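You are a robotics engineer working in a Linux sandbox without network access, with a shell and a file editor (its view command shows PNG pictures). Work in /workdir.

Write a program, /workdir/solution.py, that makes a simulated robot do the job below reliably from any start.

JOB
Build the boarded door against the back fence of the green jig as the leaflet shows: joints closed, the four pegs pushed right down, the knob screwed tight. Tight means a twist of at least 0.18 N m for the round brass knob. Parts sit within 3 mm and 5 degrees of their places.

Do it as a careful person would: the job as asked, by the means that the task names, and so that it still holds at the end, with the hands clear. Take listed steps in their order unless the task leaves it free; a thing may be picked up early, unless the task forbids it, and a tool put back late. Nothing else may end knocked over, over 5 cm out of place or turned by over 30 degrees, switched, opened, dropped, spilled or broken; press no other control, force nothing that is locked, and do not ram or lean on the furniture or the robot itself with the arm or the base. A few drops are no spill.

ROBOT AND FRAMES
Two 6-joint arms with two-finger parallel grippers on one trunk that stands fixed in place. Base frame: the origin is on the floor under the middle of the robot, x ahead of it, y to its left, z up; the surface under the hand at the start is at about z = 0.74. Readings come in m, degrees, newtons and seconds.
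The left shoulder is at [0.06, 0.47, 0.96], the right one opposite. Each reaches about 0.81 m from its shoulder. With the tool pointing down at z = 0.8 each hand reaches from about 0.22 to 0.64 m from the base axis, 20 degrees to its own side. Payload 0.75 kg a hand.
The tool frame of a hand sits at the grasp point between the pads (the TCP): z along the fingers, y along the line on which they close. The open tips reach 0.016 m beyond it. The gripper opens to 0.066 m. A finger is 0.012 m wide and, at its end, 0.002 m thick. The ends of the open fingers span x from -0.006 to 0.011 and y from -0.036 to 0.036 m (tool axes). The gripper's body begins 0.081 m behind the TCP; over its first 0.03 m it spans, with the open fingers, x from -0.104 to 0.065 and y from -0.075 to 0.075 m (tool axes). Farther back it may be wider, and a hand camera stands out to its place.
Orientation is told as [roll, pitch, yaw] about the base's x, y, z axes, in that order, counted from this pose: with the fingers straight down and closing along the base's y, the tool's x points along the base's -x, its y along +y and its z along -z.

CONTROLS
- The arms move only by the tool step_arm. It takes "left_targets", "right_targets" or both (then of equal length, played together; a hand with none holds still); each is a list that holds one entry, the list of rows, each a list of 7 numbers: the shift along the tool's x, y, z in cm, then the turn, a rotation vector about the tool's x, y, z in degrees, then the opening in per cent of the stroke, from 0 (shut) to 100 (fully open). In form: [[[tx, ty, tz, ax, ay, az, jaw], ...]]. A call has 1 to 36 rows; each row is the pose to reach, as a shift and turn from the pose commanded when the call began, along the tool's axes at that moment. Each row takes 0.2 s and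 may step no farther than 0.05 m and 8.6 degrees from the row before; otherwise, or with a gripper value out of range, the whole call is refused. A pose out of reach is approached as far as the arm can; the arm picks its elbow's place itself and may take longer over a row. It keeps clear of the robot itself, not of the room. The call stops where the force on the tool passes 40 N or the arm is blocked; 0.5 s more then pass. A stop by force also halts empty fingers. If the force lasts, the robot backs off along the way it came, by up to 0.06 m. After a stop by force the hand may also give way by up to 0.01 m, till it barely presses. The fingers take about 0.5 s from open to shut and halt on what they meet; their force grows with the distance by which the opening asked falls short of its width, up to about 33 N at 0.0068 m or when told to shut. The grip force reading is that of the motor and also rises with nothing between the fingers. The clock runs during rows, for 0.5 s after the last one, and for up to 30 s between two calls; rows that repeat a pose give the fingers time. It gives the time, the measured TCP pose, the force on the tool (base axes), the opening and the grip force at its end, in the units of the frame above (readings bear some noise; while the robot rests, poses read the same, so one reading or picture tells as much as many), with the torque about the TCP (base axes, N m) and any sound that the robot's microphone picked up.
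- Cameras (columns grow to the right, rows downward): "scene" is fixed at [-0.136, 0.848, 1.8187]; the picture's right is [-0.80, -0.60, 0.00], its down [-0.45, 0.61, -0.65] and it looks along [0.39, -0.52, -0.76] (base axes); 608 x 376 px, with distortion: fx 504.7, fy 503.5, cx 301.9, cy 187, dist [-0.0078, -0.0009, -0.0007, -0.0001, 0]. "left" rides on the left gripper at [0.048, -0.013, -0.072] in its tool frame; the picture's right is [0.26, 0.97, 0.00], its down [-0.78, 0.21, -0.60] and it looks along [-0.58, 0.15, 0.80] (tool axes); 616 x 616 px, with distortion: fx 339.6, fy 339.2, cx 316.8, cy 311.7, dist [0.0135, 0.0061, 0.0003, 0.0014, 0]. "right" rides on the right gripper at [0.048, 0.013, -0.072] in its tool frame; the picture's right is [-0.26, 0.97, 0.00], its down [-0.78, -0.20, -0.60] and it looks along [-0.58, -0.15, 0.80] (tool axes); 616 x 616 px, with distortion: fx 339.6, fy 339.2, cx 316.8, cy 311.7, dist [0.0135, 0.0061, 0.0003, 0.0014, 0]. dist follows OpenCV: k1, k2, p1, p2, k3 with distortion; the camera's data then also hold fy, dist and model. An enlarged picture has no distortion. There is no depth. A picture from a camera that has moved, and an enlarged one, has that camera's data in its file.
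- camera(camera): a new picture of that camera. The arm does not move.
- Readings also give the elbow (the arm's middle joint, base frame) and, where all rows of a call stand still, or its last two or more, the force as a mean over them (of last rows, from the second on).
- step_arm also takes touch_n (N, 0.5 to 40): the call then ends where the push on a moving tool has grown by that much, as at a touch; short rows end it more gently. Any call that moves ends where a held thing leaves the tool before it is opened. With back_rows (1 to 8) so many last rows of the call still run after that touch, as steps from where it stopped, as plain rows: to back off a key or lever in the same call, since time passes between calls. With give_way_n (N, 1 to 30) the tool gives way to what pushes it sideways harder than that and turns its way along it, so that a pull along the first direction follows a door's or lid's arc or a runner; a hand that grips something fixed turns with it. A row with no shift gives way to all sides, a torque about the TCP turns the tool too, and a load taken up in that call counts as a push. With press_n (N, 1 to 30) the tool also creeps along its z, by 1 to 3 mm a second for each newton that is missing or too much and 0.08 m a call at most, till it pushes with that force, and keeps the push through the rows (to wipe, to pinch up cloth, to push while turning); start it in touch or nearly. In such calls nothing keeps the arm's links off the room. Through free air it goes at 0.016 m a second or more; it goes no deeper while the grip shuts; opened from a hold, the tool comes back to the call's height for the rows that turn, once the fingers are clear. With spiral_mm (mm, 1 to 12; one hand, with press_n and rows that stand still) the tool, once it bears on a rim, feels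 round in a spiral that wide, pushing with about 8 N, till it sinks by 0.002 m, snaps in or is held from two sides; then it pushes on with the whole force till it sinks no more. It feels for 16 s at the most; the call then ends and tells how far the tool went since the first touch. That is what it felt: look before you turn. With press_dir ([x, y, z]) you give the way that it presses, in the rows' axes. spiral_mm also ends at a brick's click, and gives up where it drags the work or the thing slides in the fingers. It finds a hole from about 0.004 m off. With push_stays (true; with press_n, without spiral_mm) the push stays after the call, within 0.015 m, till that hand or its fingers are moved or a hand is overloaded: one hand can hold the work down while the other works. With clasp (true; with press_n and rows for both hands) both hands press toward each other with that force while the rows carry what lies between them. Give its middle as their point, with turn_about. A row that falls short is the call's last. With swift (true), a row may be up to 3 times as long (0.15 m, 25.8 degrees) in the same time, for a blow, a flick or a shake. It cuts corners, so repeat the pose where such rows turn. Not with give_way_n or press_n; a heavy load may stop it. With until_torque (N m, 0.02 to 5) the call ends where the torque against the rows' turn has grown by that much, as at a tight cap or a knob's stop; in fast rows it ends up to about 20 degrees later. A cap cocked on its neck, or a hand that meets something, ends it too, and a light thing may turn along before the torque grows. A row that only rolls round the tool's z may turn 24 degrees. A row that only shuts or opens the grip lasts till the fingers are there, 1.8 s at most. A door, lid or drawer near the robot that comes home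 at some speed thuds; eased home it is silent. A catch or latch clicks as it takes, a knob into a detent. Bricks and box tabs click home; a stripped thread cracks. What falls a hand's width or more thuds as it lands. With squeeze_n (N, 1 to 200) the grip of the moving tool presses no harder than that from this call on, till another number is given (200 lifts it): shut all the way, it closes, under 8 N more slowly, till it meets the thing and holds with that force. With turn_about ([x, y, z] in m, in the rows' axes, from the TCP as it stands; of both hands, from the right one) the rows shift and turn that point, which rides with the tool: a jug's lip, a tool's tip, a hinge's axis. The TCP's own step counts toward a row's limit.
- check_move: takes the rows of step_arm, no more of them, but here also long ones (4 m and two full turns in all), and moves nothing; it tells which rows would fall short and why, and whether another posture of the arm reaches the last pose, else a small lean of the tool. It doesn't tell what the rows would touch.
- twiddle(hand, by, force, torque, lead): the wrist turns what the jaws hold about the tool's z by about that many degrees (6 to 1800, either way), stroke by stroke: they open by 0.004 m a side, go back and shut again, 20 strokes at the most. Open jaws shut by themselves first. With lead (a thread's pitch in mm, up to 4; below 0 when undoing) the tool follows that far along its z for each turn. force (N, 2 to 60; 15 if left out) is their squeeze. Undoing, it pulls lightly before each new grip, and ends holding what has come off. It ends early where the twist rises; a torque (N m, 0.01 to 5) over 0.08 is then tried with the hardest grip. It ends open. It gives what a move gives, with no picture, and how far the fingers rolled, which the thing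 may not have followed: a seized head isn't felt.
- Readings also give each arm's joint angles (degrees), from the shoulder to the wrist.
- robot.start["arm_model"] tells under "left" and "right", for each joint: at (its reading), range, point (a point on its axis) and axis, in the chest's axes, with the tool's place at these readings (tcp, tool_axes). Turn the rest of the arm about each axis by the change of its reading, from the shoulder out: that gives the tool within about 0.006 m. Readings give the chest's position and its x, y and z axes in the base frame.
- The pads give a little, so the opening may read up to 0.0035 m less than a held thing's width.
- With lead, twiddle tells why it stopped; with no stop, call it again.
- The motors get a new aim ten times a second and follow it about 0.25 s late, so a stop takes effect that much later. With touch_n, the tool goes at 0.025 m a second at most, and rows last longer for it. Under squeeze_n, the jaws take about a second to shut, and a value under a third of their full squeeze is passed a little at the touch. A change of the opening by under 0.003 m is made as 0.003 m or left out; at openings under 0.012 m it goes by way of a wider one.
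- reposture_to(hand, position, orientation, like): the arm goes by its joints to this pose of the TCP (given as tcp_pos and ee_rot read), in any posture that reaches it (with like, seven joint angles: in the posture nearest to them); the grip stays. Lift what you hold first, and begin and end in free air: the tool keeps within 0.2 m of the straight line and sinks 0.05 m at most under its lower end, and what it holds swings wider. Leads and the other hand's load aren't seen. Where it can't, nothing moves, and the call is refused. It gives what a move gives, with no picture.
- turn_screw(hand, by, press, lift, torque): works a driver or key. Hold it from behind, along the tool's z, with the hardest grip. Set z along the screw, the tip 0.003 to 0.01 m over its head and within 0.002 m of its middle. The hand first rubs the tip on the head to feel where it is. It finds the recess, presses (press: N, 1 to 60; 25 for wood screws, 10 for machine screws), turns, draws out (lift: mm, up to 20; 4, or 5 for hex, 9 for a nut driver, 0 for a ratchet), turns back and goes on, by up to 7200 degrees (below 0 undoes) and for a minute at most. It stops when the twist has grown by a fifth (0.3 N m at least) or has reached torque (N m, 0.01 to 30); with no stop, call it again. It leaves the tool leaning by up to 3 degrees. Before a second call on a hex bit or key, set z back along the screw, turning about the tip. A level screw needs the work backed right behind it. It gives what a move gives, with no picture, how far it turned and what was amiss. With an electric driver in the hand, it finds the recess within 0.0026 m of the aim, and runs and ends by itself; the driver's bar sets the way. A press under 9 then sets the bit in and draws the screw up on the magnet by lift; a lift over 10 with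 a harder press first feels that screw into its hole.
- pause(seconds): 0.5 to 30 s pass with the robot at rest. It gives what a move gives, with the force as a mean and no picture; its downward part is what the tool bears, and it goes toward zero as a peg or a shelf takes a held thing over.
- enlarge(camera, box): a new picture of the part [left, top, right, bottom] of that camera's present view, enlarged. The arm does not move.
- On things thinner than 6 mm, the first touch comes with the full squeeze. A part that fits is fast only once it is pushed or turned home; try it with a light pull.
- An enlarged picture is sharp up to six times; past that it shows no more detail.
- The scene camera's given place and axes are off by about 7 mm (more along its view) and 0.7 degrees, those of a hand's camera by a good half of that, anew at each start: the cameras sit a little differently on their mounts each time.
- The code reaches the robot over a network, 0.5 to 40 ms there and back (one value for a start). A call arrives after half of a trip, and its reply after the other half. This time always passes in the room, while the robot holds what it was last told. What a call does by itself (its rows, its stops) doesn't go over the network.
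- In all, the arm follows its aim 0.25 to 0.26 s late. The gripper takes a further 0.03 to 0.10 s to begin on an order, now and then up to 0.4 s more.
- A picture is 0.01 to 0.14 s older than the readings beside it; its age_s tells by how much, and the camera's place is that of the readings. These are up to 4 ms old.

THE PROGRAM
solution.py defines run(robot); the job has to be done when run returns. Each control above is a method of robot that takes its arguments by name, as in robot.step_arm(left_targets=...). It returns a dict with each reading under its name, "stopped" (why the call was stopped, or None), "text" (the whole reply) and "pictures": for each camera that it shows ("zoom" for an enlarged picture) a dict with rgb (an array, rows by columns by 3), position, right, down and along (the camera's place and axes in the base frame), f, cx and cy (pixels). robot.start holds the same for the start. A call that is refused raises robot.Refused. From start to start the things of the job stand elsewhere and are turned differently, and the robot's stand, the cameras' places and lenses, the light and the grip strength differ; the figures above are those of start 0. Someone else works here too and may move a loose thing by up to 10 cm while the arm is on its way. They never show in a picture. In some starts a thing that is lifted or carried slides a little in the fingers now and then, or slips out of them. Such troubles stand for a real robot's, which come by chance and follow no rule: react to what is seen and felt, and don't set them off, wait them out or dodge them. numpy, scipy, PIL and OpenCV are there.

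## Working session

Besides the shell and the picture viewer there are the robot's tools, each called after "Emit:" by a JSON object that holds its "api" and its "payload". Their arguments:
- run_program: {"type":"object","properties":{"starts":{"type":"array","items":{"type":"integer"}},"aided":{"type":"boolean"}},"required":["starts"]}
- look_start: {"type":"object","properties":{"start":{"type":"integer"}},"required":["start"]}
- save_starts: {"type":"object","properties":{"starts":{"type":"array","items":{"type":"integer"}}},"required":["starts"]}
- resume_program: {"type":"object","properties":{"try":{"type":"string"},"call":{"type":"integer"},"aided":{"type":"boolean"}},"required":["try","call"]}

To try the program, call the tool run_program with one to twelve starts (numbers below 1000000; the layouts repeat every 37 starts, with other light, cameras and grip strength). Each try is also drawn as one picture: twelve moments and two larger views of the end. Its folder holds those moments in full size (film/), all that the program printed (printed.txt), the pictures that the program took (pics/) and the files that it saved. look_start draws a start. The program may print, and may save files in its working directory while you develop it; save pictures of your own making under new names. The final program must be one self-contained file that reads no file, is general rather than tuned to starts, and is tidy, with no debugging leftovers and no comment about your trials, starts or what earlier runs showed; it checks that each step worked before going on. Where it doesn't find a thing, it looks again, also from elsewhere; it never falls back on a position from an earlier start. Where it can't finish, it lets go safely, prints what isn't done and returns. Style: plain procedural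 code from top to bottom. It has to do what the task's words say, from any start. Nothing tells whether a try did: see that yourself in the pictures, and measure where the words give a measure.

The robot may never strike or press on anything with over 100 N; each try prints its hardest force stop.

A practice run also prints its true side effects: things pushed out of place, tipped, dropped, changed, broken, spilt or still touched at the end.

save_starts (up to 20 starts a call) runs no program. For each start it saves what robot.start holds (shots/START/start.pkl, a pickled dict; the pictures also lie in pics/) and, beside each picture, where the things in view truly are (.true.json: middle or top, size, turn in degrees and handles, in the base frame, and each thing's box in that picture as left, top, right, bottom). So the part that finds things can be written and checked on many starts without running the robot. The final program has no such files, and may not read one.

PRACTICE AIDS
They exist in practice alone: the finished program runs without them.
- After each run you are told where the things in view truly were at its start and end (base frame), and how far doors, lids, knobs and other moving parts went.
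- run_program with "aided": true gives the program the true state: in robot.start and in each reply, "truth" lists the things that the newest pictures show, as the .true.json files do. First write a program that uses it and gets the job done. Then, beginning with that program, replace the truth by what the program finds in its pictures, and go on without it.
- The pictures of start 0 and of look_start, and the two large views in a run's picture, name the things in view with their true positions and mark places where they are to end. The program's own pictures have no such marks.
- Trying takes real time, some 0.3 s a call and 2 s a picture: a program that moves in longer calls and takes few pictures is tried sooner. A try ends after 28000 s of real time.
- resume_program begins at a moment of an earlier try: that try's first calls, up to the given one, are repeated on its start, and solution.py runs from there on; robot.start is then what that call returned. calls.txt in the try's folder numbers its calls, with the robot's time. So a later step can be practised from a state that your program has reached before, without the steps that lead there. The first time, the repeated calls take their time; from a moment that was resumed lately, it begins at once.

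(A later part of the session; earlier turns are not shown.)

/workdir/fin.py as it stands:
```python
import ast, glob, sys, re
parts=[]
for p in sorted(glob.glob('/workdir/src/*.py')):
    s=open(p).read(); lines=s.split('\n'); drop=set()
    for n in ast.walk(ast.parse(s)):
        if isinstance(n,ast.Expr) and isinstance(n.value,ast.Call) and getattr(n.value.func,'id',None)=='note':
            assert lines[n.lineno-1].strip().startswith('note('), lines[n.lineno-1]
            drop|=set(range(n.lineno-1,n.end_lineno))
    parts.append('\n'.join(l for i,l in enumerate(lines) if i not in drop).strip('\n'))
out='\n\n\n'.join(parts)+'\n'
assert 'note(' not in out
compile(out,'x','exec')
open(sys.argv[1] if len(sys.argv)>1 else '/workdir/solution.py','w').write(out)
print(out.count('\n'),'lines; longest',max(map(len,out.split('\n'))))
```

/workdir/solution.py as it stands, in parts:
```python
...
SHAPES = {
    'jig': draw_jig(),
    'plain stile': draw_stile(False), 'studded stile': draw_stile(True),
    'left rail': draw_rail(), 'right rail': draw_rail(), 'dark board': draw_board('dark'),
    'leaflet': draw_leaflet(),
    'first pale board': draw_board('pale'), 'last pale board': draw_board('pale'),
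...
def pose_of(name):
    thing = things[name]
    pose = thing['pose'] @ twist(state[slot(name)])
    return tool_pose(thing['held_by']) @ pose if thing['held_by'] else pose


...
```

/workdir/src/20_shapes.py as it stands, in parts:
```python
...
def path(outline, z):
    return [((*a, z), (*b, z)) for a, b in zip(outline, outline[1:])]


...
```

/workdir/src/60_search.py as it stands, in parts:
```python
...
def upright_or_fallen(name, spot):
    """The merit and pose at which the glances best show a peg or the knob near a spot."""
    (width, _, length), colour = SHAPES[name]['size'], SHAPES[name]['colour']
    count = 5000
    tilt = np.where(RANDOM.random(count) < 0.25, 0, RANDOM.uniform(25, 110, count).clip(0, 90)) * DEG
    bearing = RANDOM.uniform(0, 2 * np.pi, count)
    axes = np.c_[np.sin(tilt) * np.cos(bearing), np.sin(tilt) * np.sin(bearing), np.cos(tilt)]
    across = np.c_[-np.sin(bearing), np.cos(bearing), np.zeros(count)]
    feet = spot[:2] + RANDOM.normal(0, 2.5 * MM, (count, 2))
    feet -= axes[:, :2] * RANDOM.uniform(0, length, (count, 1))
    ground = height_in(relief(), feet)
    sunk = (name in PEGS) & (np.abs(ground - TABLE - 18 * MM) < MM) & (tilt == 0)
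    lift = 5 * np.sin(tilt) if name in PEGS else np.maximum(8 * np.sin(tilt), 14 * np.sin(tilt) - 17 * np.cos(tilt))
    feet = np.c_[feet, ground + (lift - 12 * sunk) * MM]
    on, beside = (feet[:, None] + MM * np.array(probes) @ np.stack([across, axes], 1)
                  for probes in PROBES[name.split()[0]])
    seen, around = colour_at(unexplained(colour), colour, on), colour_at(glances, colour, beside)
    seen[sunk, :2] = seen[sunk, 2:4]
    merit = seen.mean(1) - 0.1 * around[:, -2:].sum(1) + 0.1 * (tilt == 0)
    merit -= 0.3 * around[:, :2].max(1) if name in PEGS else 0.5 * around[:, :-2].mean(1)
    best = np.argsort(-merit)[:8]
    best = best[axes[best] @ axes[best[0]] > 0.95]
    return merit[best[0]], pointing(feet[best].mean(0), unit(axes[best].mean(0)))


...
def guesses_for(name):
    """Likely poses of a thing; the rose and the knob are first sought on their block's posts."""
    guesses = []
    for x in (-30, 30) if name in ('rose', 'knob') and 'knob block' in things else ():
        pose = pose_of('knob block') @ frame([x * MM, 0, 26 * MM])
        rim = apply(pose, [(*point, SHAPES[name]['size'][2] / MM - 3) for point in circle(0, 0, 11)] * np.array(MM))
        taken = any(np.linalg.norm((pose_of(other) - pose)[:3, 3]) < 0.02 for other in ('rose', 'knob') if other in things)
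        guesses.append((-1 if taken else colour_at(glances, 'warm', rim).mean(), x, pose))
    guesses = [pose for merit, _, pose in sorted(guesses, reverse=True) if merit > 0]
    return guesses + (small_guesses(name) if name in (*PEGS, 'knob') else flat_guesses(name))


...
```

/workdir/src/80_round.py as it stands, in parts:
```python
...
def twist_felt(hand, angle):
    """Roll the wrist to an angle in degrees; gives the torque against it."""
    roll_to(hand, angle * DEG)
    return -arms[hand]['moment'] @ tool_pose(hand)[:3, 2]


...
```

```bash
cd /workdir && sed -n 1991,2440p solution.py
```

```text
                            skew_of(name)[1] + (short[0] - short[1]) / 140 / DEG), lying(2, 1.5))
        inspect(name)
    raise Trouble('the %s does not go home' % name)


def seat_rail(name):
    """Push a rail home by its free tenon."""
    for _ in range(4):
        x, y, _ = jig_place(name)
        if x > BARS[name]['x'] - 1.5:
            return
        if not engaged(name):
            break
        left = push(name, (x - 90, y), BARS[name]['x'] - 90, 13, 12)
        anchor(name, in_jig(BARS[name]['x'] - max(0, left), y, 0, skew_of(name)[1]), lying(2, 1.5))
        inspect(name)
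    raise Trouble('the %s does not go home' % name)


def fit_bar(name):
    if not engaged(name):
        hand, yaw = take_bar(name)
        draw_out(hand, name)
        lay_in_lane(hand, name, yaw)
        slide_in(hand, name)
    inspect(name)
    (seat_rail if 'rail' in name else seat_bar)(name)


# ------------------------------------------------- the pegs, the rose, the knob
# For each kind: the height at which the pads take it, how far the tips go past
# that point, how wide the jaws open for it, and its tilt and its foot's height
# when it has fallen over.

ROUND = {
    'peg': dict(height=28, overlap=4, opening=26, fallen=(90, 5)),
    'rose': dict(height=2.5, overlap=3, opening=50, fallen=(0, 0)),
    'knob': dict(height=21, overlap=9, opening=46, fallen=(70, 7.5)),
}
HOLES = [('plain stile', 110), ('plain stile', -110), ('studded stile', -110), ('studded stile', 110)]
SPINS = [frame(axes=rz(angle * DEG)) for angle in range(0, 360, 15)]


def kind_of(name):
    return ROUND[name.split()[0]]


def round_grips(name):
    """Grips on a round thing, with their costs and leans; the knob sits on the tool's axis."""
    kind, grips = kind_of(name), []
    steep = [45, 55, 65, 75, 90, 105, 120] if fallen(pose_of(name)) else []
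    for lean in (0, 4, 7, *np.outer([10, 20, 30, 40, 50] + steep, [1, -1]).ravel()):
        axes = ry(-lean * DEG) @ DOWN
        pad = TIP * [name != 'knob' or abs(lean) > 7, 0, 1] - kind['overlap'] * MM * UP
        grips.append(((-35 < lean < -5) + 2.2 * (lean == 7), lean,
                      frame(kind['height'] * MM * UP - axes @ pad, axes)))
    return grips


def best_spin(hand, name, place, grip, world):
    """The cost and the pose of the best way round to hold a round thing at a place."""
    poses = [pointing(place[:3, 3], place[:3, 2]) @ spin @ grip for spin in SPINS]
    options = [(np.inf, None)]
    for pose in sorted((pose for pose in poses if pose[2, 2] < -0.4), key=lambda pose: strain(hand, pose))[:12]:
        stretched = np.exp((JOINT_LOW[2] - readings_for(hand, pose)[2]) / (9 * DEG))
        cost = (np.arccos(min(1, -pose[2, 2])) / (38 * DEG)) ** 2 + (6 if name == 'knob' else 0.5) * stretched
        options.append((cost + trouble_at(hand, pose, kind_of(name)['opening'] * MM, world), pose))
    return min(options, key=lambda option: option[0])


def stops_for(name):
    """Places to take a thing afresh: standing on the plate, and if it has fallen, lying on the boards."""
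    tilt, foot = kind_of(name)['fallen']
    beds = [in_jig(-140, y, 16 + foot, yaw) @ frame([-15 * MM, 0, 0], ry(tilt * DEG))
            for y in (-50, 50) for yaw in range(0, 360, 30) if fallen(pose_of(name))]
    return [in_jig(-234, y) for y in (-70, 0, 70)], beds


def plan_round(name, place, most_lean):
    """The hand and tool pose to take a thing with, and a stop if it cannot go straight to its place."""
    world, pose = obstacles([name]), pose_of(name)
    choices = [(hand, *grip) for hand in HANDS for grip in round_grips(name)]
    extra = np.array([cost for _, cost, _, _ in choices])

    def costs_at(where):
        return np.array([best_spin(hand, name, where, grip, world)[0] for hand, _, _, grip in choices])

    take = costs_at(pose) + extra
    ways = [(costs_at(place) + [0 if abs(lean) <= most_lean else np.inf for _, _, lean, _ in choices], None)]
    for stops in stops_for(name):
        onward = np.min([costs for costs, _ in ways], 0)
        for stop in stops if (take + onward).min() > 3 else []:
            there = costs_at(stop)
            ways.append((there + (there + extra + onward).min() + 1, stop))
    options = [((take + costs).min(), (take + costs).argmin(), stop) for costs, stop in ways]
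    choice, stop = cheapest(options, 'move the ' + name)
    hand, _, _, grip = choices[choice]
    return hand, best_spin(hand, name, pose, grip, world)[1], stop


def take_round(hand, name, tool):
    grip = inverse(pose_of(name)) @ tool
    back = np.r_[0, 0, -1.0]

    def above(distance):
        pose = pose_of(name) @ grip
        return shifted(pose, distance * MM * unit(pose[:3, :3] @ back + UP))

    travel(hand, above(35))
    set_jaws(hand, (kind_of(name)['opening'] + 14) * MM)
    view = look(hand)
    track_others(view, name)
    if not track_small(view, name, [(None, lying(1.5, 0)), (None, spread(3, 4))]):
        raise Trouble('the %s is not there' % name)
    set_jaws(hand, kind_of(name)['opening'] * MM)
    go(hand, above(16), 1.8 * MM)
    go(hand, above(0), 1.3 * MM, 8 * MM)
    close_on(hand, name)
    glide(hand, raised(tool_pose(hand), 22 * MM), 6 * MM)


def carrying(hand, name, point, axis=UP):
    """The tool's pose that brings a held thing's foot to that point, and its axis that way."""
    pose = pose_of(name)
    return holding_at(hand, name, frame(point, turn_between(pose[:3, 2], axis) @ pose[:3, :3]))


def bring_over(hand, name, target, below, axis=UP):
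    """Hold a round thing just over the point that target() gives on the things below."""
    grip = inverse(pose_of(name)) @ tool_pose(hand)
    tool, = cheapest([best_spin(hand, name, pointing(target(), axis), grip, obstacles())], 'carry the ' + name)
    beyond = unit(-tool[:3, 0] * [1, 1, 0]) * (SHAPES[name]['size'][0] - 10 * MM)
    travel(hand, in_reach(hand, shifted(tool, beyond + 14 * MM * UP)))
    loosen_door(lying(1.5, 0.4))
    for height in (7, 3):
        view = look(hand)
        track(view, ['jig', *below], 0.5)
        see_in_hand(view, name)
        go(hand, carrying(hand, name, target() + height * MM * UP, axis), 1.5 * MM, 6 * MM)


def set_down(hand, name, place):
    """Stand or lay a round thing down, to take it afresh."""
    foot, axis = place[:3, 3], place[:3, 2]
    bring_over(hand, name, lambda: foot, list(BARS) if fallen(place) else [], axis)
    glide(hand, carrying(hand, name, foot - 0.7 * MM * UP, axis), 1.5 * MM)
    foot = np.r_[pose_of(name)[:2, 3], foot[2]]
    set_jaws(hand, kind_of(name)['opening'] * MM)
    anchor(name, pointing(foot, axis), spread(1.5, 4) if fallen(place) else lying(1.5, 0))
    go(hand, raised(tool_pose(hand), 25 * MM), pace=10 * MM)


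def fetch(name, place, most_lean=60):
    """Get a round thing into a hand that can bring it to its place."""
    for _ in range(4):
        hand, tool, stop = plan_round(name, place, most_lean)
        take_round(hand, name, tool)
        if stop is None:
            return hand
        set_down(hand, name, stop)
    raise Trouble('no good grip on the ' + name)


def lower_in(hand, name, mouth, below, enough):
    """Dip a held thing at the mouth of its seat until it goes in that many millimetres."""
    for offsets in ([0, 0, 1.2, -1.2], [0, 1.2j, -1.2j, 0], [2, -2, 2j, -2j], [0, 0, 0, 0]):
        bring_over(hand, name, mouth, below)
        for offset in offsets:
            aside = offset * np.exp(1j * heading(tool_pose(hand)))
            point = mouth() + np.array([aside.real, aside.imag, 0]) * MM
            if offset or np.linalg.norm(pose_of(name)[:3, 3] - point - 3 * MM * UP) > MM:
                go(hand, carrying(hand, name, point + 3 * MM * UP), 0.9 * MM, 4 * MM)
            glide(hand, carrying(hand, name, point - (enough + 3) * MM * UP), 2 * MM)
            if pose_of(name)[2, 3] < mouth()[2] - enough * MM:
                return
            glide(hand, carrying(hand, name, point + 5 * MM * UP), 4 * MM)
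    raise Trouble('the %s does not go in' % name)


def stile_of(name):
    return HOLES[PEGS.index(name)][0] if name in PEGS else 'studded stile'


def seat_of(name, rise=0.0):
    """The point so many millimetres over that at which the foot of a round thing belongs."""
    x, y, z = (HOLES[PEGS.index(name)][1], 5, 0) if name in PEGS else (0, 0, 20 if name == 'rose' else 25)
    return apply(pose_of(stile_of(name)), np.array([x, y, z + rise]) * MM)


def near_seat(name):
    x, y, z = (pose_of(name)[:3, 3] - seat_of(name)) / MM
    return np.hypot(x, y) < 9 and z < (17 if name in PEGS else 13) and pose_of(name)[2, 2] > 0.95


def loosen_door(doubt):
    """Allow for the door's having slid on the plate, all in one piece."""
    parts = [name for name in things if name.split()[0] in ROUND and 'block' not in name
             and not things[name]['held_by'] and near_seat(name)]
    loosen('studded stile', doubt)
    for name in built_before('studded stile') + parts:
        fasten(name, pose_of(name), lying(0.5, 0.2), 'studded stile')


def see_on_seat(name, hand=None):
    """How many millimetres a thing that was let go stands over its seat; infinite if it is not there."""
    stile = stile_of(name)
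    for count in range(3):
        around = seat_of(name, 20) + 25 * MM * np.r_[np.eye(3), -np.eye(3)]
        view = look(hand) if hand and not count else look_at(around, 0.15, 50 * DEG)
        del things[name]
        loosen_door(lying(1 + 2 * count, 0.3))
        track(view, ['jig', *BARS], 0.55)
        for rise, doubt in ((0, 2), (11, 4), (5, 6)):
            fasten(name, frame(seat_of(name, rise)), spread(np.array([0.4, 0.4, doubt]), 0.2 + rise / 8), stile)
            if track(view, [name], 0.7) and pose_of(name)[2, 3] > seat_of(name, -3)[2]:
                return (pose_of(name)[2, 3] - seat_of(name)[2]) / MM
    anchor(name, frame(seat_of(name, 45)), lying(9, 0))
    return np.inf


def close_joints(side):
    """Press the door toward the back fence, in line with the rail on that side."""
    push('studded stile', (min(-200, jig_place('studded stile')[0] - 20), 80 * side), -200, 20, 12)


def tap(name):
    """Push a peg down with shut fingertips; gives the hand that did it."""
    world, options = obstacles([name]), []
    for hand in HANDS:
        for lean in range(0, 51, 10):
            axes = ry(-lean * DEG) @ DOWN
            grip = frame(36 * MM * UP - axes @ (TIP + [3.5 * MM * (lean > 0), 0, 0]), axes)
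            cost, pose = best_spin(hand, name, frame(pose_of(name)[:3, 3]), grip, world)
            options.append((cost + (lean / 38) ** 2, hand, pose))
    hand, pose = cheapest(options, 'push down ' + name)
    travel(hand, raised(pose, 12 * MM))
    set_jaws(hand, 0)
    go(hand, raised(pose, 4 * MM), 1.2 * MM, 4 * MM)
    glide(hand, raised(pose, PLATE - pose_of(name)[2, 3]), 2 * MM, -15 * UP)
    go(hand, raised(pose, 12 * MM), pace=6 * MM)
    set_jaws(hand, 30 * MM)
    return hand


def fit_peg(name):
    hand = None
    if not near_seat(name):
        hand = fetch(name, frame(seat_of(name)))
        lower_in(hand, name, lambda: seat_of(name, 20), [stile_of(name)], 3.5)
        foot = np.r_[pose_of(name)[:2, 3], PLATE] + 0.7 * MM * AHEAD
        glide(hand, carrying(hand, name, foot), 3 * MM, 1.5 * AHEAD - UP)
        let_go(hand, name, 30 * MM, lying(1, 0))
        go(hand, raised(tool_pose(hand), 22 * MM), pace=10 * MM)
    for attempt in range(4):
        rise = see_on_seat(name, hand)
        if rise < 0.8:
            return
        if rise == np.inf:
            break
        if rise > 5 or attempt:
            close_joints(np.sign(jig_place(name)[1]))
        hand = tap(name)
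    raise Trouble('the %s does not go right down' % name)


def fit_rose(name):
    hand = None
    if not near_seat(name) or see_on_seat(name) > 3:
        hand = fetch(name, frame(seat_of(name, 5)))
        lower_in(hand, name, lambda: seat_of(name, 15), ['studded stile'], 3)
        foot = np.r_[pose_of(name)[:2, 3], seat_of(name, 4)[2]] + 0.5 * MM * AHEAD
        glide(hand, carrying(hand, name, foot), 2 * MM)
        let_go(hand, name, 50 * MM, lying(1, 0))
        go(hand, raised(tool_pose(hand), 25 * MM), pace=10 * MM)
    if see_on_seat(name, hand) > 3:
        raise Trouble('the rose is not down on the stile')


def on_knob(hand):
    """The tool's pose on the knob's axis, as upright as the arm can reach, rolled as it is."""
    pose = in_reach(hand, frame(pose_of('knob')[:3, 3] + 28 * MM * UP, DOWN))
    return pose @ frame(axes=rz(arms[hand]['q'][5] - readings_for(hand, pose)[5]))


def twist_felt(hand, angle):
    """Roll the wrist to an angle in degrees; gives the torque against it."""
    roll_to(hand, angle * DEG)
    return -arms[hand]['moment'] @ tool_pose(hand)[:3, 2]


def take_knob_afresh(hand, idle):
    """Open, roll back, look, and grip the knob again; notes the wrist's own friction in idle."""
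    if held_by(hand):
        let_go(hand, 'knob', 44 * MM, lying(1, 0))
    roll_to(hand, -168 * DEG)
    idle += [twist_felt(hand, angle) for angle in (-162, -156)]
    view = look(hand)
    loosen_door(lying(2, 0.3))
    fasten('knob', frame([*seat_of('knob')[:2], pose_of('knob')[2, 3]]),
           spread(np.array([0.3, 0.3, 1.5]), 0.2), 'studded stile')
    if 'knob' not in track(view, ['jig', 'studded stile', 'knob'], 0.55):
        raise Trouble('the knob is not on the stud')
    if off_by(hand, on_knob(hand)) > 1.5 * MM:
        go(hand, on_knob(hand), 1.3 * MM, 4 * MM)
    close_on(hand, 'knob')


def tight(twists):
    """Whether the last readings are well over the 0.18 N m that is asked for."""
    return len(twists) >= 3 and np.mean(twists[-3:]) > 0.25


def screw_knob(hand):
    """Turn the knob, stroke by stroke, until it is down and tight; the pads slip before the thread strips."""
    idle, arms[hand]['squeeze'] = [], 26
    for _ in range(14):
        take_knob_afresh(hand, idle)
        rise, felt = (pose_of('knob')[2, 3] - seat_of('knob')[2]) / MM, []
        angle = arms[hand]['aim'][5] / DEG
        while angle < 160 and len(felt) < 7 and not tight(felt):
            angle = min(160, angle + (5 if felt else 16 if rise < 1.6 else 80))
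            twist_now = twist_felt(hand, angle) - np.mean(idle)
            felt = felt + [twist_now] if twist_now > 0.11 else []
        if tight(felt) and rise < 2:
            break
        if len(felt) == 7:
            arms[hand]['squeeze'] += 5
    else:
        raise Trouble('the knob does not come tight')
    arms[hand]['squeeze'] = 200
    let_go(hand, 'knob', 50 * MM, lying(1, 0))
    go(hand, raised(tool_pose(hand), 30 * MM), pace=10 * MM)


def fit_knob(name):
    if near_seat(name):
        hand = min(HANDS, key=lambda hand: np.linalg.norm(seat_of(name) - SHOULDER[hand]))
        travel(hand, raised(on_knob(hand), 30 * MM))
        set_jaws(hand, 44 * MM)
        go(hand, on_knob(hand), 2 * MM, 6 * MM)
    else:
        hand = fetch(name, frame(seat_of(name, 7)), 7)
        lower_in(hand, name, lambda: seat_of(name, 10), ['studded stile', 'rose'], 2.5)
        see_in_hand(look(hand), name)
        if not near_seat(name):
            raise Trouble('the knob is beside the stud')
        roll_to(hand, min(160 * DEG, arms[hand]['aim'][5] + 110 * DEG))
    screw_knob(hand)
    if see_on_seat(name, hand) > 1.5:
        raise Trouble('the knob is not down on the rose')


# ------------------------------------------------------------------- the job

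def put_down(hand, name):
    """Set a thing down that is still in the fingers after a step has failed."""
    place = things[name]['taken_from']
    if name in BARS and pose_of(name)[2, 3] > PLATE + 5 * MM:
        travel(hand, holding_at(hand, name, raised(place, 20 * MM)))
        glide(hand, holding_at(hand, name, place), 5 * MM)
    elif name not in BARS and not near_seat(name):
        set_down(hand, name, place if fallen(place) else in_jig(-234, 70 * SIDE[hand]))


def free_hands():
    """Put down what the hands hold and bring both to rest."""
    for hand in sorted(HANDS, key=lambda hand: -off_by(hand, rest_pose(hand))):
        call('pause', seconds=1)
        for name in held_by(hand):
            width = width_in(hand, name)
            try:
                if arms[hand]['opening'] > width - 5 * MM:
                    put_down(hand, name)
            except FAILURES as trouble:
                print('While putting down the %s, %s.' % (name, trouble))
            if held_by(hand):
                let_go(hand, name, width + 8 * MM, lying(5, 5))
        if arms[hand]['jaw'] == 0:
            set_jaws(hand, arms[hand]['opening'] + 6 * MM)
        glide(hand, raised(tool_pose(hand), 40 * MM), 10 * MM)
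        cruise(hand, rest_pose(hand))
        wake(hand)


def locate(name):
    """See where a thing has got to after a failure; a round one may have stayed on its seat."""
    if name not in BARS:
        loosen_door(lying(4, 1))
        near = name in things and np.linalg.norm(pose_of(name)[:3, 3] - seat_of(name)) < 35 * MM
        if near and see_on_seat(name) < np.inf:
            return
    find_again(name)


def persist(step, name):
    """Do a step with a thing; after a failure, find the thing again and start the step anew."""
    bumps.clear()
    failures = 0
    while failures < 7:
        try:
            if failures:
                free_hands()
            if failures or name not in things:
                locate(name)
            return step(name)
        except FAILURES as trouble:
            print('The %s takes another try: %s.' % (name, trouble))
            failures += 1 if name in things else 3
    raise Trouble('the %s could not be fitted' % name)


def close_door():
    """Press the finished door against the back fence, and measure that it is there."""
    for _ in range(3):
        for side in (1, -1):
            close_joints(side)
        loosen_door(lying(4, 1))
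        inspect('studded stile')
        if shortfalls('studded stile').max() < 2:
            return
    raise Trouble('the door does not lie against the back fence')


STEPS = ([(fit_bar, name) for name in BARS] + [(fit_peg, name) for name in PEGS]
         + [(fit_rose, 'rose'), (fit_knob, 'knob')])


def run(robot):
    link['robot'], to_do = robot, list(STEPS)
    for hand in HANDS:
        start_arm(hand, robot.start)
    try:
        for hand in HANDS:
            wake(hand)
        survey()
        while to_do:
            persist(*to_do[0])
            del to_do[0]
        close_door()
        print('The door is built.')
    except FAILURES as trouble:
        print('Stopped, because %s.  Not fitted: %s.' % (trouble, ', '.join(name for _, name in to_do) or 'nothing'))
    try:
        free_hands()
    except FAILURES as trouble:
        print('The hands are not at rest: %s.' % trouble)
```

```bash
cd /workdir && cat > dev/lint.py <<'E'
import ast,sys,builtins,collections
s=open(sys.argv[1]).read(); t=ast.parse(s)
loads=collections.Counter(n.id for n in ast.walk(t) if isinstance(n,ast.Name) and isinstance(n.ctx,ast.Load))
tops=set()
for n in t.body:
    if isinstance(n,(ast.FunctionDef,ast.ClassDef)): tops.add(n.name)
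    elif isinstance(n,ast.Assign):
        for x in ast.walk(n):
            if isinstance(x,ast.Name) and isinstance(x.ctx,ast.Store): tops.add(x.id)
    elif isinstance(n,(ast.Import,ast.ImportFrom)):
        for a in n.names: tops.add(a.asname or a.name)
print('unused top:',[x for x in tops if not loads[x]])
for f in t.body:
    if isinstance(f,ast.FunctionDef):
        st={x.id for x in ast.walk(f) if isinstance(x,ast.Name) and isinstance(x.ctx,ast.Store)}|{a.arg for g in ast.walk(f) if isinstance(g,(ast.FunctionDef,ast.Lambda)) for a in g.args.args+g.args.kwonlyargs+[v for v in (g.args.vararg,g.args.kwarg) if v]}|{g.name for g in ast.walk(f) if isinstance(g,ast.FunctionDef) and g is not f}|{g.name for g in ast.walk(f) if isinstance(g,ast.ExceptHandler) and g.name}
        ld={x.id for x in ast.walk(f) if isinstance(x,ast.Name) and isinstance(x.ctx,ast.Load)}
        un=st-ld-{'_'}
        if un: print(f.name,'unused',un)
        und=ld-st-tops-set(dir(builtins))
        if und: print(f.name,'UNDEFINED',und)
for i,l in enumerate(s.split('\n')):
    if len(l)>118: print('long',i+1,len(l))
E
python3 dev/lint.py solution.py; grep -n "open(\|truth\|pickle\|imwrite\|print(" solution.py
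```

```text
unused top: ['run']
upright_or_fallen unused {'width'}
take_knob_afresh unused {'idle'}
long 1335 123
1573:            print('While looking about, %s.' % trouble)
2365:                print('While putting down the %s, %s.' % (name, trouble))
2397:            print('The %s takes another try: %s.' % (name, trouble))
2430:        print('The door is built.')
2432:        print('Stopped, because %s.  Not fitted: %s.' % (trouble, ', '.join(name for _, name in to_do) or 'nothing'))
2436:        print('The hands are not at rest: %s.' % trouble)
```

```bash
cd /workdir && cat ed.py | head -30; python3 - <<'E'
import re
def sub(p,a,b):
    s=open(p).read(); assert s.count(a)==1,(p,a,s.count(a)); open(p,'w').write(s.replace(a,b))
sub('src/60_search.py',"(width, _, length), colour = SHAPES[name]['size'], SHAPES[name]['colour']","length, colour = SHAPES[name]['size'][2], SHAPES[name]['colour']")
sub('src/80_round.py',"idle += [twist_felt(hand, angle) for angle in (-162, -156)]","idle.extend(twist_felt(hand, angle) for angle in (-162, -156))")
sub('src/60_search.py',"""        taken = any(np.linalg.norm((pose_of(other) - pose)[:3, 3]) < 0.02 for other in ('rose', 'knob') if other in things)
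""","""        taken = any(np.linalg.norm((pose_of(other) - pose)[:3, 3]) < 0.02
                    for other in ('rose', 'knob') if other in things)
""")
E
grep -n "width" src/60_search.py; python3 fin.py && python3 dev/lint.py solution.py; cp -r src src_bak9
```

```text
def sub(p,a,b):
    p='/workdir/'+p; s=open(p).read(); assert s.count(a)>=1,(p,a); open(p,'w').write(s.replace(a,b))
def between(p,a,b,new):
    p='/workdir/'+p; s=open(p).read(); i=s.index(a); j=s.index(b,i) if b else len(s); open(p,'w').write(s[:i]+new+s[j:])
185:    width, _, length = SHAPES[name]['size']
186:    spots = [place[1:3] for rise in (0.7 * length, 0.35 * length, 0.5 * width)
191:        if merit > 0.3 and all(np.linalg.norm((pose - other)[:3, 3]) > 2 * width for other in guesses):
2437 lines; longest 117
unused top: ['run']
```

Emit:
{"api": "run_program", "payload": {"starts": [20,21,22,23,24,25,26,27]}}

```text
start 20: the program ran to its end; ended at 1409 s after 805 calls; force stops 0; side effects: none; picture: runs/041_start20/film.png
truly, at the start (base frame, m): plain stile middle [0.496, 0.194, 0.75], turned 0.0 degrees; studded stile middle [0.42, -0.219, 0.758], turned -171.0 degrees; door rail middle [0.412, 0.253, 0.75], turned -92.0 degrees; door rail middle [0.391, -0.318, 0.75], turned -93.0 degrees; pale door board middle [0.442, 0.335, 0.748], turned 3.0 degrees; dark door board middle [0.465, 0.447, 0.748], turned 6.0 degrees; pale door board middle [0.476, -0.483, 0.748], turned -102.0 degrees; walnut peg middle [0.672, 0.41, 0.758], turned -79.0 degrees; walnut peg middle [0.671, 0.297, 0.764], turned -92.0 degrees; walnut peg middle [0.538, 0.145, 0.758], turned -20.0 degrees; brass knob rose middle [0.632, -0.314, 0.768], turned -89.0 degrees;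 round brass knob middle [0.633, -0.374, 0.781], turned -89.0 degrees; knob block middle [0.632, -0.344, 0.755], turned -89.0 degrees
truly, at the end (base frame, m): plain stile middle [0.575, -0.025, 0.762], turned -90.0 degrees; studded stile middle [0.415, -0.024, 0.769], turned -90.0 degrees; door rail middle [0.495, 0.085, 0.762], turned -90.0 degrees; door rail middle [0.495, -0.135, 0.762], turned 90.0 degrees; pale door board middle [0.534, -0.025, 0.76], turned 90.0 degrees; dark door board middle [0.495, -0.025, 0.76], turned 90.0 degrees; pale door board middle [0.455, -0.024, 0.76], turned 90.0 degrees; walnut peg middle [0.57, 0.085, 0.77], turned -102.0 degrees; walnut peg middle [0.42, -0.134, 0.77], turned -169.0 degrees; walnut peg middle [0.42, 0.086, 0.77], turned -80.0 degrees; walnut peg middle [0.57, -0.135, 0.77], turned -57.0 degrees; brass knob rose middle [0.415, -0.024, 0.774], turned -61.0 degrees; round brass knob middle [0.415, -0.024, 0.792], turned -55.0 degrees; short lattice strip middle [0.465, -0.714, 0.758], turned 0.0 degrees; short lattice strip middle [0.465, -0.748, 0.758], turned 0.0 degrees; knob block middle [0.63, -0.346, 0.755], turned -89.0 degrees
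The door is built.

start 21: the program ran to its end; ended at 1579 s after 862 calls; force stops 0; side effects: none; picture: runs/041_start21/film.png
truly, at the start (base frame, m): plain stile middle [0.471, 0.248, 0.75], turned 0.0 degrees; studded stile middle [0.409, -0.171, 0.758], turned 163.0 degrees; door rail middle [0.761, 0.372, 0.75], turned -56.0 degrees; door rail middle [0.524, -0.403, 0.75], turned 70.0 degrees; pale door board middle [0.411, 0.367, 0.748], turned -23.0 degrees; dark door board middle [0.455, 0.487, 0.748], turned 7.0 degrees; pale door board middle [0.458, -0.294, 0.748], turned -5.0 degrees; walnut peg middle [0.52, 0.548, 0.758], turned -115.0 degrees; walnut peg middle [0.598, 0.425, 0.764], turned -90.0 degrees; walnut peg middle [0.598, 0.391, 0.764], turned -90.0 degrees; walnut peg middle [0.626, 0.198, 0.758], turned 4.0 degrees; brass knob rose middle [0.626, -0.222, 0.768], turned -96.0 degrees; round brass knob middle [0.62, -0.282, 0.781], turned -96.0 degrees
truly, at the end (base frame, m): plain stile middle [0.575, 0.074, 0.762], turned -90.0 degrees; studded stile middle [0.415, 0.074, 0.769], turned -90.0 degrees; door rail middle [0.495, 0.184, 0.762], turned -90.0 degrees; door rail middle [0.495, -0.036, 0.762], turned 90.0 degrees; pale door board middle [0.534, 0.074, 0.76], turned 90.0 degrees; dark door board middle [0.495, 0.075, 0.76], turned 90.0 degrees; pale door board middle [0.455, 0.075, 0.76], turned 90.0 degrees; walnut peg middle [0.57, 0.184, 0.77], turned 146.0 degrees; walnut peg middle [0.42, 0.184, 0.77], turned -56.0 degrees; walnut peg middle [0.42, -0.036, 0.77], turned 169.0 degrees; walnut peg middle [0.57, -0.036, 0.77], turned 11.0 degrees; brass knob rose middle [0.415, 0.074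, 0.774], turned -31.0 degrees; round brass knob middle [0.415, 0.074, 0.792], turned -103.0 degrees; short lattice strip middle [0.465, -0.614, 0.758], turned 0.0 degrees; short lattice strip middle [0.465, -0.648, 0.758], turned 0.0 degrees; strip rack middle [0.465, -0.665, 0.747], turned -90.0 degrees
The door is built.

start 22: the program ran to its end; ended at 1512 s after 817 calls; force stops 0; side effects: none; picture: runs/041_start22/film.png
truly, at the start (base frame, m): plain stile middle [0.516, 0.258, 0.75], turned -3.0 degrees; studded stile middle [0.445, -0.13, 0.758], turned 179.0 degrees; door rail middle [0.375, 0.358, 0.75], turned 104.0 degrees; door rail middle [0.369, -0.281, 0.75], turned -102.0 degrees; pale door board middle [0.458, 0.443, 0.748], turned -2.0 degrees; dark door board middle [0.425, 0.533, 0.748], turned 12.0 degrees; pale door board middle [0.475, -0.426, 0.748], turned -145.0 degrees; walnut peg middle [0.634, 0.461, 0.764], turned -74.0 degrees; walnut peg middle [0.643, 0.429, 0.764], turned -74.0 degrees; walnut peg middle [0.652, 0.396, 0.764], turned -74.0 degrees; walnut peg middle [0.661, 0.363, 0.764], turned -74.0 degrees; brass knob rose middle [0.575, -0.207, 0.768], turned -100.0 degrees; round brass knob middle [0.564, -0.266, 0.781], turned -100.0 degrees; knob block middle [0.569, -0.236, 0.755], turned -100.0 degrees
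truly, at the end (base frame, m): plain stile middle [0.575, 0.074, 0.762], turned -90.0 degrees; studded stile middle [0.415, 0.074, 0.769], turned -90.0 degrees; door rail middle [0.495, 0.184, 0.762], turned -90.0 degrees; door rail middle [0.495, -0.036, 0.762], turned 90.0 degrees; pale door board middle [0.535, 0.074, 0.76], turned 90.0 degrees; dark door board middle [0.495, 0.074, 0.76], turned 90.0 degrees; pale door board middle [0.455, 0.074, 0.76], turned -90.0 degrees; walnut peg middle [0.57, 0.184, 0.77], turned -102.0 degrees; walnut peg middle [0.42, -0.036, 0.77], turned -124.0 degrees; walnut peg middle [0.42, 0.184, 0.77], turned -34.0 degrees; walnut peg middle [0.57, -0.036, 0.77], turned -169.0 degrees; brass knob rose middle [0.416, 0.074, 0.774], turned -8.0 degrees; round brass knob middle [0.415, 0.074, 0.792], turned -74.0 degrees; short lattice strip middle [0.465, -0.614, 0.758], turned 0.0 degrees; short lattice strip middle [0.465, -0.648, 0.758], turned 0.0 degrees; strip rack middle [0.465, -0.665, 0.747], turned -90.0 degrees
The door is built.

start 23: the program ran to its end; ended at 1515 s after 827 calls; force stops 0; side effects: none; picture: runs/041_start23/film.png
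truly, at the start (base frame, m): plain stile middle [0.487, 0.285, 0.75], turned 2.0 degrees; studded stile middle [0.429, -0.125, 0.758], turned -3.0 degrees; door rail middle [0.433, 0.354, 0.75], turned -89.0 degrees; door rail middle [0.439, -0.217, 0.75], turned 76.0 degrees; pale door board middle [0.418, 0.429, 0.748], turned -7.0 degrees; dark door board middle [0.394, 0.513, 0.748], turned 4.0 degrees; pale door board middle [0.334, -0.391, 0.748], turned -90.0 degrees; walnut peg middle [0.678, 0.391, 0.764], turned -92.0 degrees; walnut peg middle [0.677, 0.357, 0.764], turned -92.0 degrees; walnut peg middle [0.564, 0.384, 0.758], turned 53.0 degrees; walnut peg middle [0.742, 0.282, 0.758], turned 161.0 degrees; brass knob rose middle [0.596, -0.265, 0.768], turned -64.0 degrees; round brass knob middle [0.622, -0.319, 0.781], turned -64.0 degrees
truly, at the end (base frame, m): plain stile middle [0.575, 0.074, 0.762], turned -90.0 degrees; studded stile middle [0.415, 0.074, 0.769], turned -90.0 degrees; door rail middle [0.495, 0.184, 0.762], turned -90.0 degrees; door rail middle [0.495, -0.036, 0.762], turned 90.0 degrees; pale door board middle [0.534, 0.074, 0.76], turned 90.0 degrees; dark door board middle [0.495, 0.074, 0.76], turned 90.0 degrees; pale door board middle [0.455, 0.074, 0.76], turned 90.0 degrees; walnut peg middle [0.42, 0.184, 0.77], turned 146.0 degrees; walnut peg middle [0.42, -0.036, 0.77], turned -147.0 degrees; walnut peg middle [0.57, -0.036, 0.77], turned -11.0 degrees; walnut peg middle [0.57, 0.184, 0.77], turned -169.0 degrees; brass knob rose middle [0.415, 0.074, 0.774], turned 15.0 degrees; round brass knob middle [0.415, 0.074, 0.792], turned -31.0 degrees; short lattice strip middle [0.465, -0.614, 0.758], turned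 0.0 degrees; short lattice strip middle [0.465, -0.648, 0.758], turned 0.0 degrees; strip rack middle [0.465, -0.665, 0.747], turned -90.0 degrees
The door is built.

start 24: the program ran to its end; ended at 1513 s after 850 calls; force stops 0; side effects: none; picture: runs/041_start24/film.png
truly, at the start (base frame, m): plain stile middle [0.485, 0.284, 0.75], turned 172.0 degrees; studded stile middle [0.396, -0.165, 0.758], turned 167.0 degrees; door rail middle [0.397, 0.361, 0.75], turned -92.0 degrees; door rail middle [0.538, -0.414, 0.75], turned -36.0 degrees; pale door board middle [0.44, 0.435, 0.748], turned 6.0 degrees; dark door board middle [0.432, 0.536, 0.748], turned 9.0 degrees; pale door board middle [0.426, -0.263, 0.748], turned -8.0 degrees; walnut peg middle [0.569, 0.449, 0.758], turned -32.0 degrees; walnut peg middle [0.727, 0.402, 0.758], turned 41.0 degrees; walnut peg middle [0.644, 0.322, 0.758], turned -124.0 degrees; brass knob rose middle [0.623, -0.143, 0.768], turned -122.0 degrees; round brass knob middle [0.591, -0.194, 0.781], turned -122.0 degrees; knob block middle [0.607, -0.169, 0.755], turned -122.0 degrees
truly, at the end (base frame, m): plain stile middle [0.575, 0.074, 0.762], turned -90.0 degrees; studded stile middle [0.415, 0.074, 0.769], turned -90.0 degrees; door rail middle [0.495, 0.184, 0.762], turned -90.0 degrees; door rail middle [0.495, -0.036, 0.762], turned 90.0 degrees; pale door board middle [0.534, 0.074, 0.76], turned 90.0 degrees; dark door board middle [0.495, 0.074, 0.76], turned 90.0 degrees; pale door board middle [0.455, 0.074, 0.76], turned 90.0 degrees; walnut peg middle [0.57, 0.184, 0.77], turned -12.0 degrees; walnut peg middle [0.42, 0.184, 0.77], turned 146.0 degrees;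 walnut peg middle [0.57, -0.035, 0.77], turned -11.0 degrees; walnut peg middle [0.42, -0.036, 0.77], turned -147.0 degrees; brass knob rose middle [0.415, 0.075, 0.774], turned -88.0 degrees; round brass knob middle [0.415, 0.074, 0.792], turned -120.0 degrees; short lattice strip middle [0.465, -0.614, 0.758], turned 0.0 degrees; short lattice strip middle [0.465, -0.648, 0.758], turned 0.0 degrees; strip rack middle [0.465, -0.665, 0.747], turned -90.0 degrees
The right rail takes another try: the right arm stopped: stopped in row 5 (right hand): the held thing left the tool; the commanded pose is now the measured one.
The studded stile takes another try: the right arm stopped: stopped in row 5 (right hand): the held thing left the tool; the commanded pose is now the measured one.
The door is built.

start 25: the program ran to its end; ended at 1588 s after 888 calls; force stops 0; side effects: none; picture: runs/041_start25/film.png
truly, at the start (base frame, m): plain stile middle [0.44, 0.256, 0.75], turned -176.0 degrees; studded stile middle [0.445, -0.138, 0.758], turned -174.0 degrees; door rail middle [0.433, 0.338, 0.75], turned -92.0 degrees; door rail middle [0.363, -0.241, 0.75], turned 106.0 degrees; pale door board middle [0.46, 0.417, 0.748], turned 2.0 degrees; dark door board middle [0.481, 0.54, 0.748], turned -10.0 degrees; pale door board middle [0.434, -0.352, 0.748], turned -160.0 degrees; walnut peg middle [0.743, 0.289, 0.758], turned 128.0 degrees; walnut peg middle [0.677, 0.312, 0.758], turned -180.0 degrees; brass knob rose middle [0.605, -0.23, 0.768], turned -74.0 degrees; round brass knob middle [0.621, -0.288, 0.781], turned -74.0 degrees; peg block middle [0.598, 0.408, 0.749], turned -90.0 degrees; knob block middle [0.613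, -0.259, 0.755], turned -74.0 degrees
truly, at the end (base frame, m): plain stile middle [0.575, 0.074, 0.762], turned -90.0 degrees; studded stile middle [0.415, 0.074, 0.769], turned -90.0 degrees; door rail middle [0.495, 0.184, 0.762], turned -90.0 degrees; door rail middle [0.495, -0.036, 0.762], turned 90.0 degrees; pale door board middle [0.534, 0.074, 0.76], turned 90.0 degrees; dark door board middle [0.495, 0.074, 0.76], turned 90.0 degrees; pale door board middle [0.455, 0.074, 0.76], turned 90.0 degrees; walnut peg middle [0.42, 0.184, 0.77], turned 169.0 degrees; walnut peg middle [0.42, -0.036, 0.77], turned -102.0 degrees; walnut peg middle [0.57, 0.184, 0.77], turned 56.0 degrees; walnut peg middle [0.57, -0.035, 0.77], turned 56.0 degrees; brass knob rose middle [0.416, 0.074, 0.774], turned -15.0 degrees; round brass knob middle [0.415, 0.074, 0.792], turned -34.0 degrees; short lattice strip middle [0.465, -0.614, 0.758], turned 0.0 degrees; short lattice strip middle [0.465, -0.648, 0.758], turned 0.0 degrees; strip rack middle [0.465, -0.665, 0.747], turned -90.0 degrees
The door is built.

start 26: the program ran to its end; ended at 1455 s after 826 calls; force stops 0; side effects: none; picture: runs/041_start26/film.png
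truly, at the start (base frame, m): plain stile middle [0.446, 0.216, 0.75], turned -8.0 degrees; studded stile middle [0.439, -0.159, 0.758], turned -2.0 degrees; door rail middle [0.331, 0.305, 0.75], turned 84.0 degrees; door rail middle [0.701, -0.362, 0.75], turned -135.0 degrees; pale door board middle [0.4, 0.394, 0.748], turned 3.0 degrees; dark door board middle [0.403, 0.502, 0.748], turned -7.0 degrees; pale door board middle [0.34, -0.376, 0.748], turned -48.0 degrees; walnut peg middle [0.548, 0.459, 0.764], turned -88.0 degrees; walnut peg middle [0.55, 0.425, 0.764], turned -88.0 degrees; walnut peg middle [0.551, 0.391, 0.764], turned -88.0 degrees; walnut peg middle [0.524, 0.286, 0.758], turned -45.0 degrees; brass knob rose middle [0.554, -0.273, 0.768], turned -93.0 degrees; round brass knob middle [0.551, -0.333, 0.781], turned -93.0 degrees; knob block middle [0.552, -0.303, 0.755], turned -93.0 degrees
truly, at the end (base frame, m): plain stile middle [0.525, 0.024, 0.762], turned -90.0 degrees; studded stile middle [0.365, 0.025, 0.769], turned -90.0 degrees; door rail middle [0.445, 0.135, 0.762], turned -90.0 degrees; door rail middle [0.445, -0.085, 0.762], turned 90.0 degrees; pale door board middle [0.484, 0.025, 0.76], turned 90.0 degrees; dark door board middle [0.445, 0.025, 0.76], turned 90.0 degrees; pale door board middle [0.405, 0.025, 0.76], turned -90.0 degrees; walnut peg middle [0.37, 0.135, 0.77], turned -124.0 degrees; walnut peg middle [0.52, -0.085, 0.77], turned 56.0 degrees; walnut peg middle [0.37, -0.085, 0.77], turned -146.0 degrees; brass knob rose middle [0.366, 0.025, 0.774], turned -75.0 degrees; round brass knob middle [0.365, 0.025, 0.792], turned -98.0 degrees; short lattice strip middle [0.415, -0.664, 0.758],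 turned 0.0 degrees; short lattice strip middle [0.415, -0.698, 0.758], turned 0.0 degrees; peg block middle [0.549, 0.407, 0.749], turned -86.0 degrees; strip rack middle [0.415, -0.715, 0.747], turned -90.0 degrees
The door is built.

start 27: the program ran to its end; ended at 1398 s after 805 calls; force stops 0; side effects: none; picture: runs/041_start27/film.png
truly, at the start (base frame, m): plain stile middle [0.46, 0.18, 0.75], turned -169.0 degrees; studded stile middle [0.475, -0.21, 0.758], turned -179.0 degrees; door rail middle [0.438, 0.269, 0.75], turned -89.0 degrees; door rail middle [0.468, -0.319, 0.75], turned 70.0 degrees; pale door board middle [0.416, 0.341, 0.748], turned 2.0 degrees; dark door board middle [0.396, 0.405, 0.748], turned -180.0 degrees; pale door board middle [0.499, -0.461, 0.748], turned 3.0 degrees; walnut peg middle [0.677, 0.262, 0.758], turned 106.0 degrees; walnut peg middle [0.614, 0.354, 0.764], turned -99.0 degrees; walnut peg middle [0.609, 0.32, 0.764], turned -99.0 degrees; walnut peg middle [0.64, 0.177, 0.758], turned 148.0 degrees; brass knob rose middle [0.644, -0.311, 0.768], turned -116.0 degrees; round brass knob middle [0.618, -0.365, 0.781], turned -116.0 degrees; knob block middle [0.631, -0.338, 0.755], turned -116.0 degrees
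truly, at the end (base frame, m): plain stile middle [0.575, -0.026, 0.762], turned -90.0 degrees; studded stile middle [0.415, -0.025, 0.769], turned -90.0 degrees; door rail middle [0.495, 0.085, 0.762], turned -90.0 degrees; door rail middle [0.495, -0.135, 0.762], turned 90.0 degrees; pale door board middle [0.534, -0.025, 0.76], turned 90.0 degrees; dark door board middle [0.495, -0.025, 0.76], turned -90.0 degrees; pale door board middle [0.455, -0.025, 0.76], turned -90.0 degrees; walnut peg middle [0.42, -0.135, 0.77], turned -146.0 degrees; brass knob rose middle [0.415, -0.025, 0.774], turned -75.0 degrees; round brass knob middle [0.415, -0.025, 0.792], turned -92.0 degrees; short lattice strip middle [0.465, -0.714, 0.758], turned 0.0 degrees; short lattice strip middle [0.465, -0.748, 0.758], turned 0.0 degrees; peg block middle [0.611, 0.338, 0.749], turned -99.0 degrees; strip rack middle [0.465, -0.765, 0.747], turned -90.0 degrees; knob block middle [0.631, -0.338, 0.755], turned -116.0 degrees; long lattice strip middle [0.465, -0.782, 0.758], turned 0.0 degrees
The door is built.
```

View /workdir/runs/041_start27/film.png

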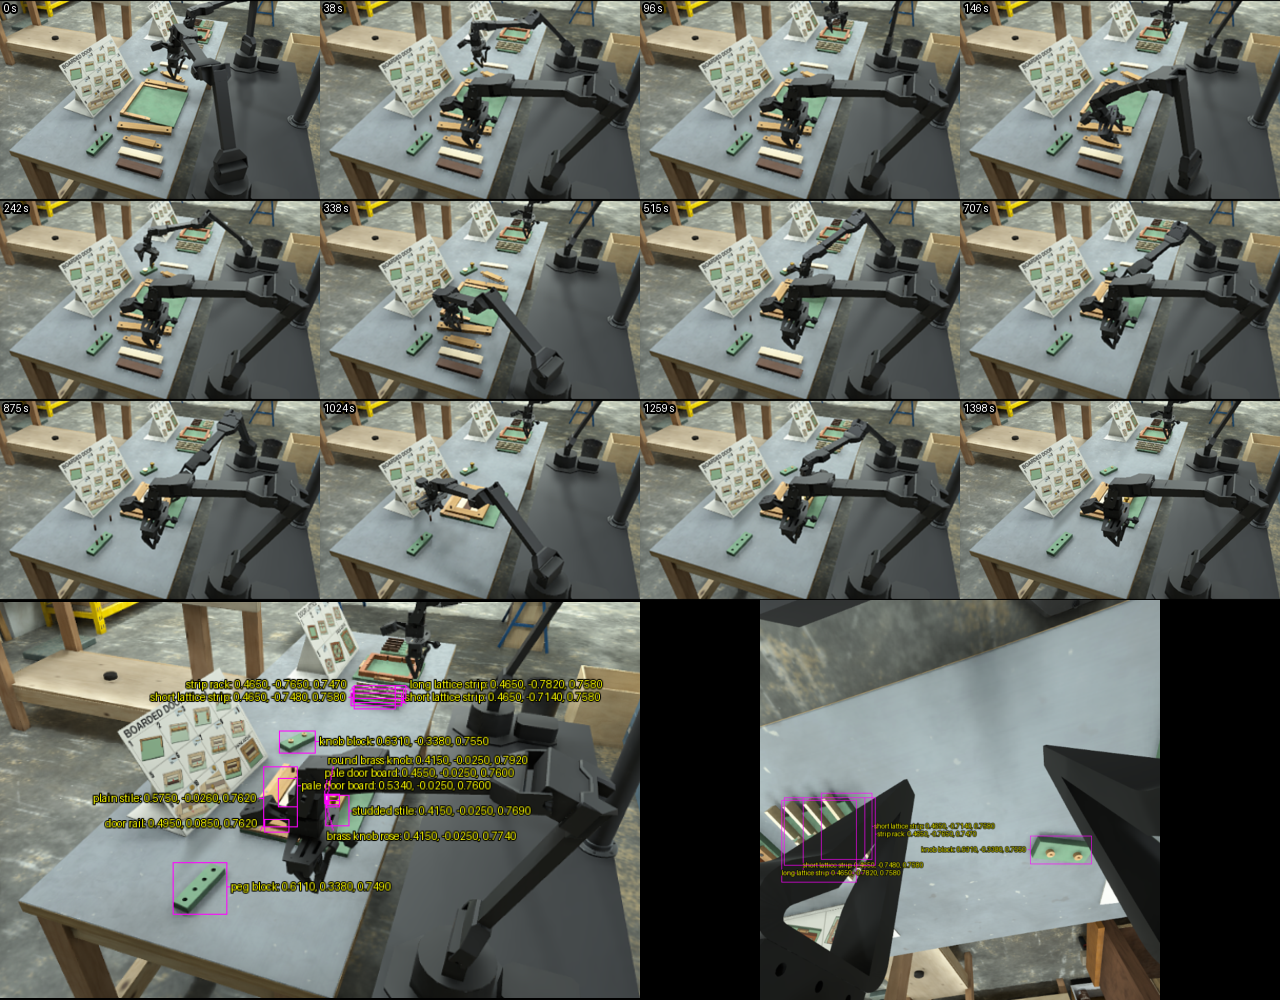

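```bash
cd /workdir; ls runs/041_start27 runs/041_start27/film; ls runs/041_start27/pics | tail -8; cat sh.py; tail -5 runs/041_start27/calls.txt | cut -c1-250
```

```text
runs/041_start27:
calls.txt
film
film.png
pics
printed.txt
solution.py

runs/041_start27/film:
00_0s.png
01_38s.png
02_96s.png
03_146s.png
04_242s.png
05_338s.png
06_515s.png
07_707s.png
08_875s.png
09_1024s.png
10_1259s.png
11_1398s.png
782_right.json
782_right.png
811_right.json
811_right.png
833_right.json
833_right.png
856_right.json
856_right.png
import sys,cv2,numpy as np,glob
d=glob.glob('/workdir/runs/%s_*'%sys.argv[1])[0] if '_' not in sys.argv[1] else '/workdir/runs/'+sys.argv[1]
ims=[]
for a in sys.argv[2:]:
    if a[0]=='r':
        import pickle; im=pickle.load(open('%s/look%04d.pkl'%(d,int(a[1:])),'rb'))['pic']['rgb'][::-1,::-1,::-1]; im=cv2.resize(im,(801,801),interpolation=cv2.INTER_CUBIC)
    else: im=cv2.imread('%s/o%04d.jpg'%(d,int(a)))
    cv2.putText(im,a,(5,25),0,.8,(0,255,255),2); ims.append(im)
n=len(ims); cols=n if n<=3 else (2 if n==4 else 3 if n<=6 else 4); s=min(801,1600//cols)
ims=[cv2.resize(i,(s,s),interpolation=cv2.INTER_AREA) for i in ims]; ims+=[np.zeros_like(ims[0])]*(-n%cols)
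cv2.imwrite('/tmp/s.png',np.vstack([np.hstack(ims[i:i+cols]) for i in range(0,len(ims),cols)]))
801 1392.5 s reposture_to
802 1394.0 s pause
803 1395.9 s step_arm
804 1397.6 s step_arm
805 1398.4 s reposture_to
```

```bash
cd /workdir && cat > dev/last.py <<'E'
import sys,glob,cv2,numpy as np,re,os
ims=[]
for d in sorted(glob.glob('/workdir/runs/%s_*'%sys.argv[1])):
    ps=sorted(glob.glob(d+'/pics/*.png'),key=lambda p:int(os.path.basename(p).split('_')[0]))
    ps=[p for p in ps if 'scene' not in p]
    im=cv2.imread(ps[-int(sys.argv[2]) if len(sys.argv)>2 else -1])[::-1,::-1].copy()
    cv2.putText(im,d.split('_')[-1],(5,25),0,.8,(0,255,255),2); ims.append(cv2.resize(im,(480,480),interpolation=cv2.INTER_AREA))
ims+=[np.zeros_like(ims[0])]*(-len(ims)%4)
cv2.imwrite('/tmp/s.png',np.vstack([np.hstack(ims[i:i+4]) for i in range(0,len(ims),4)]))
E
python3 dev/last.py 041
```

```text
(no output)
```

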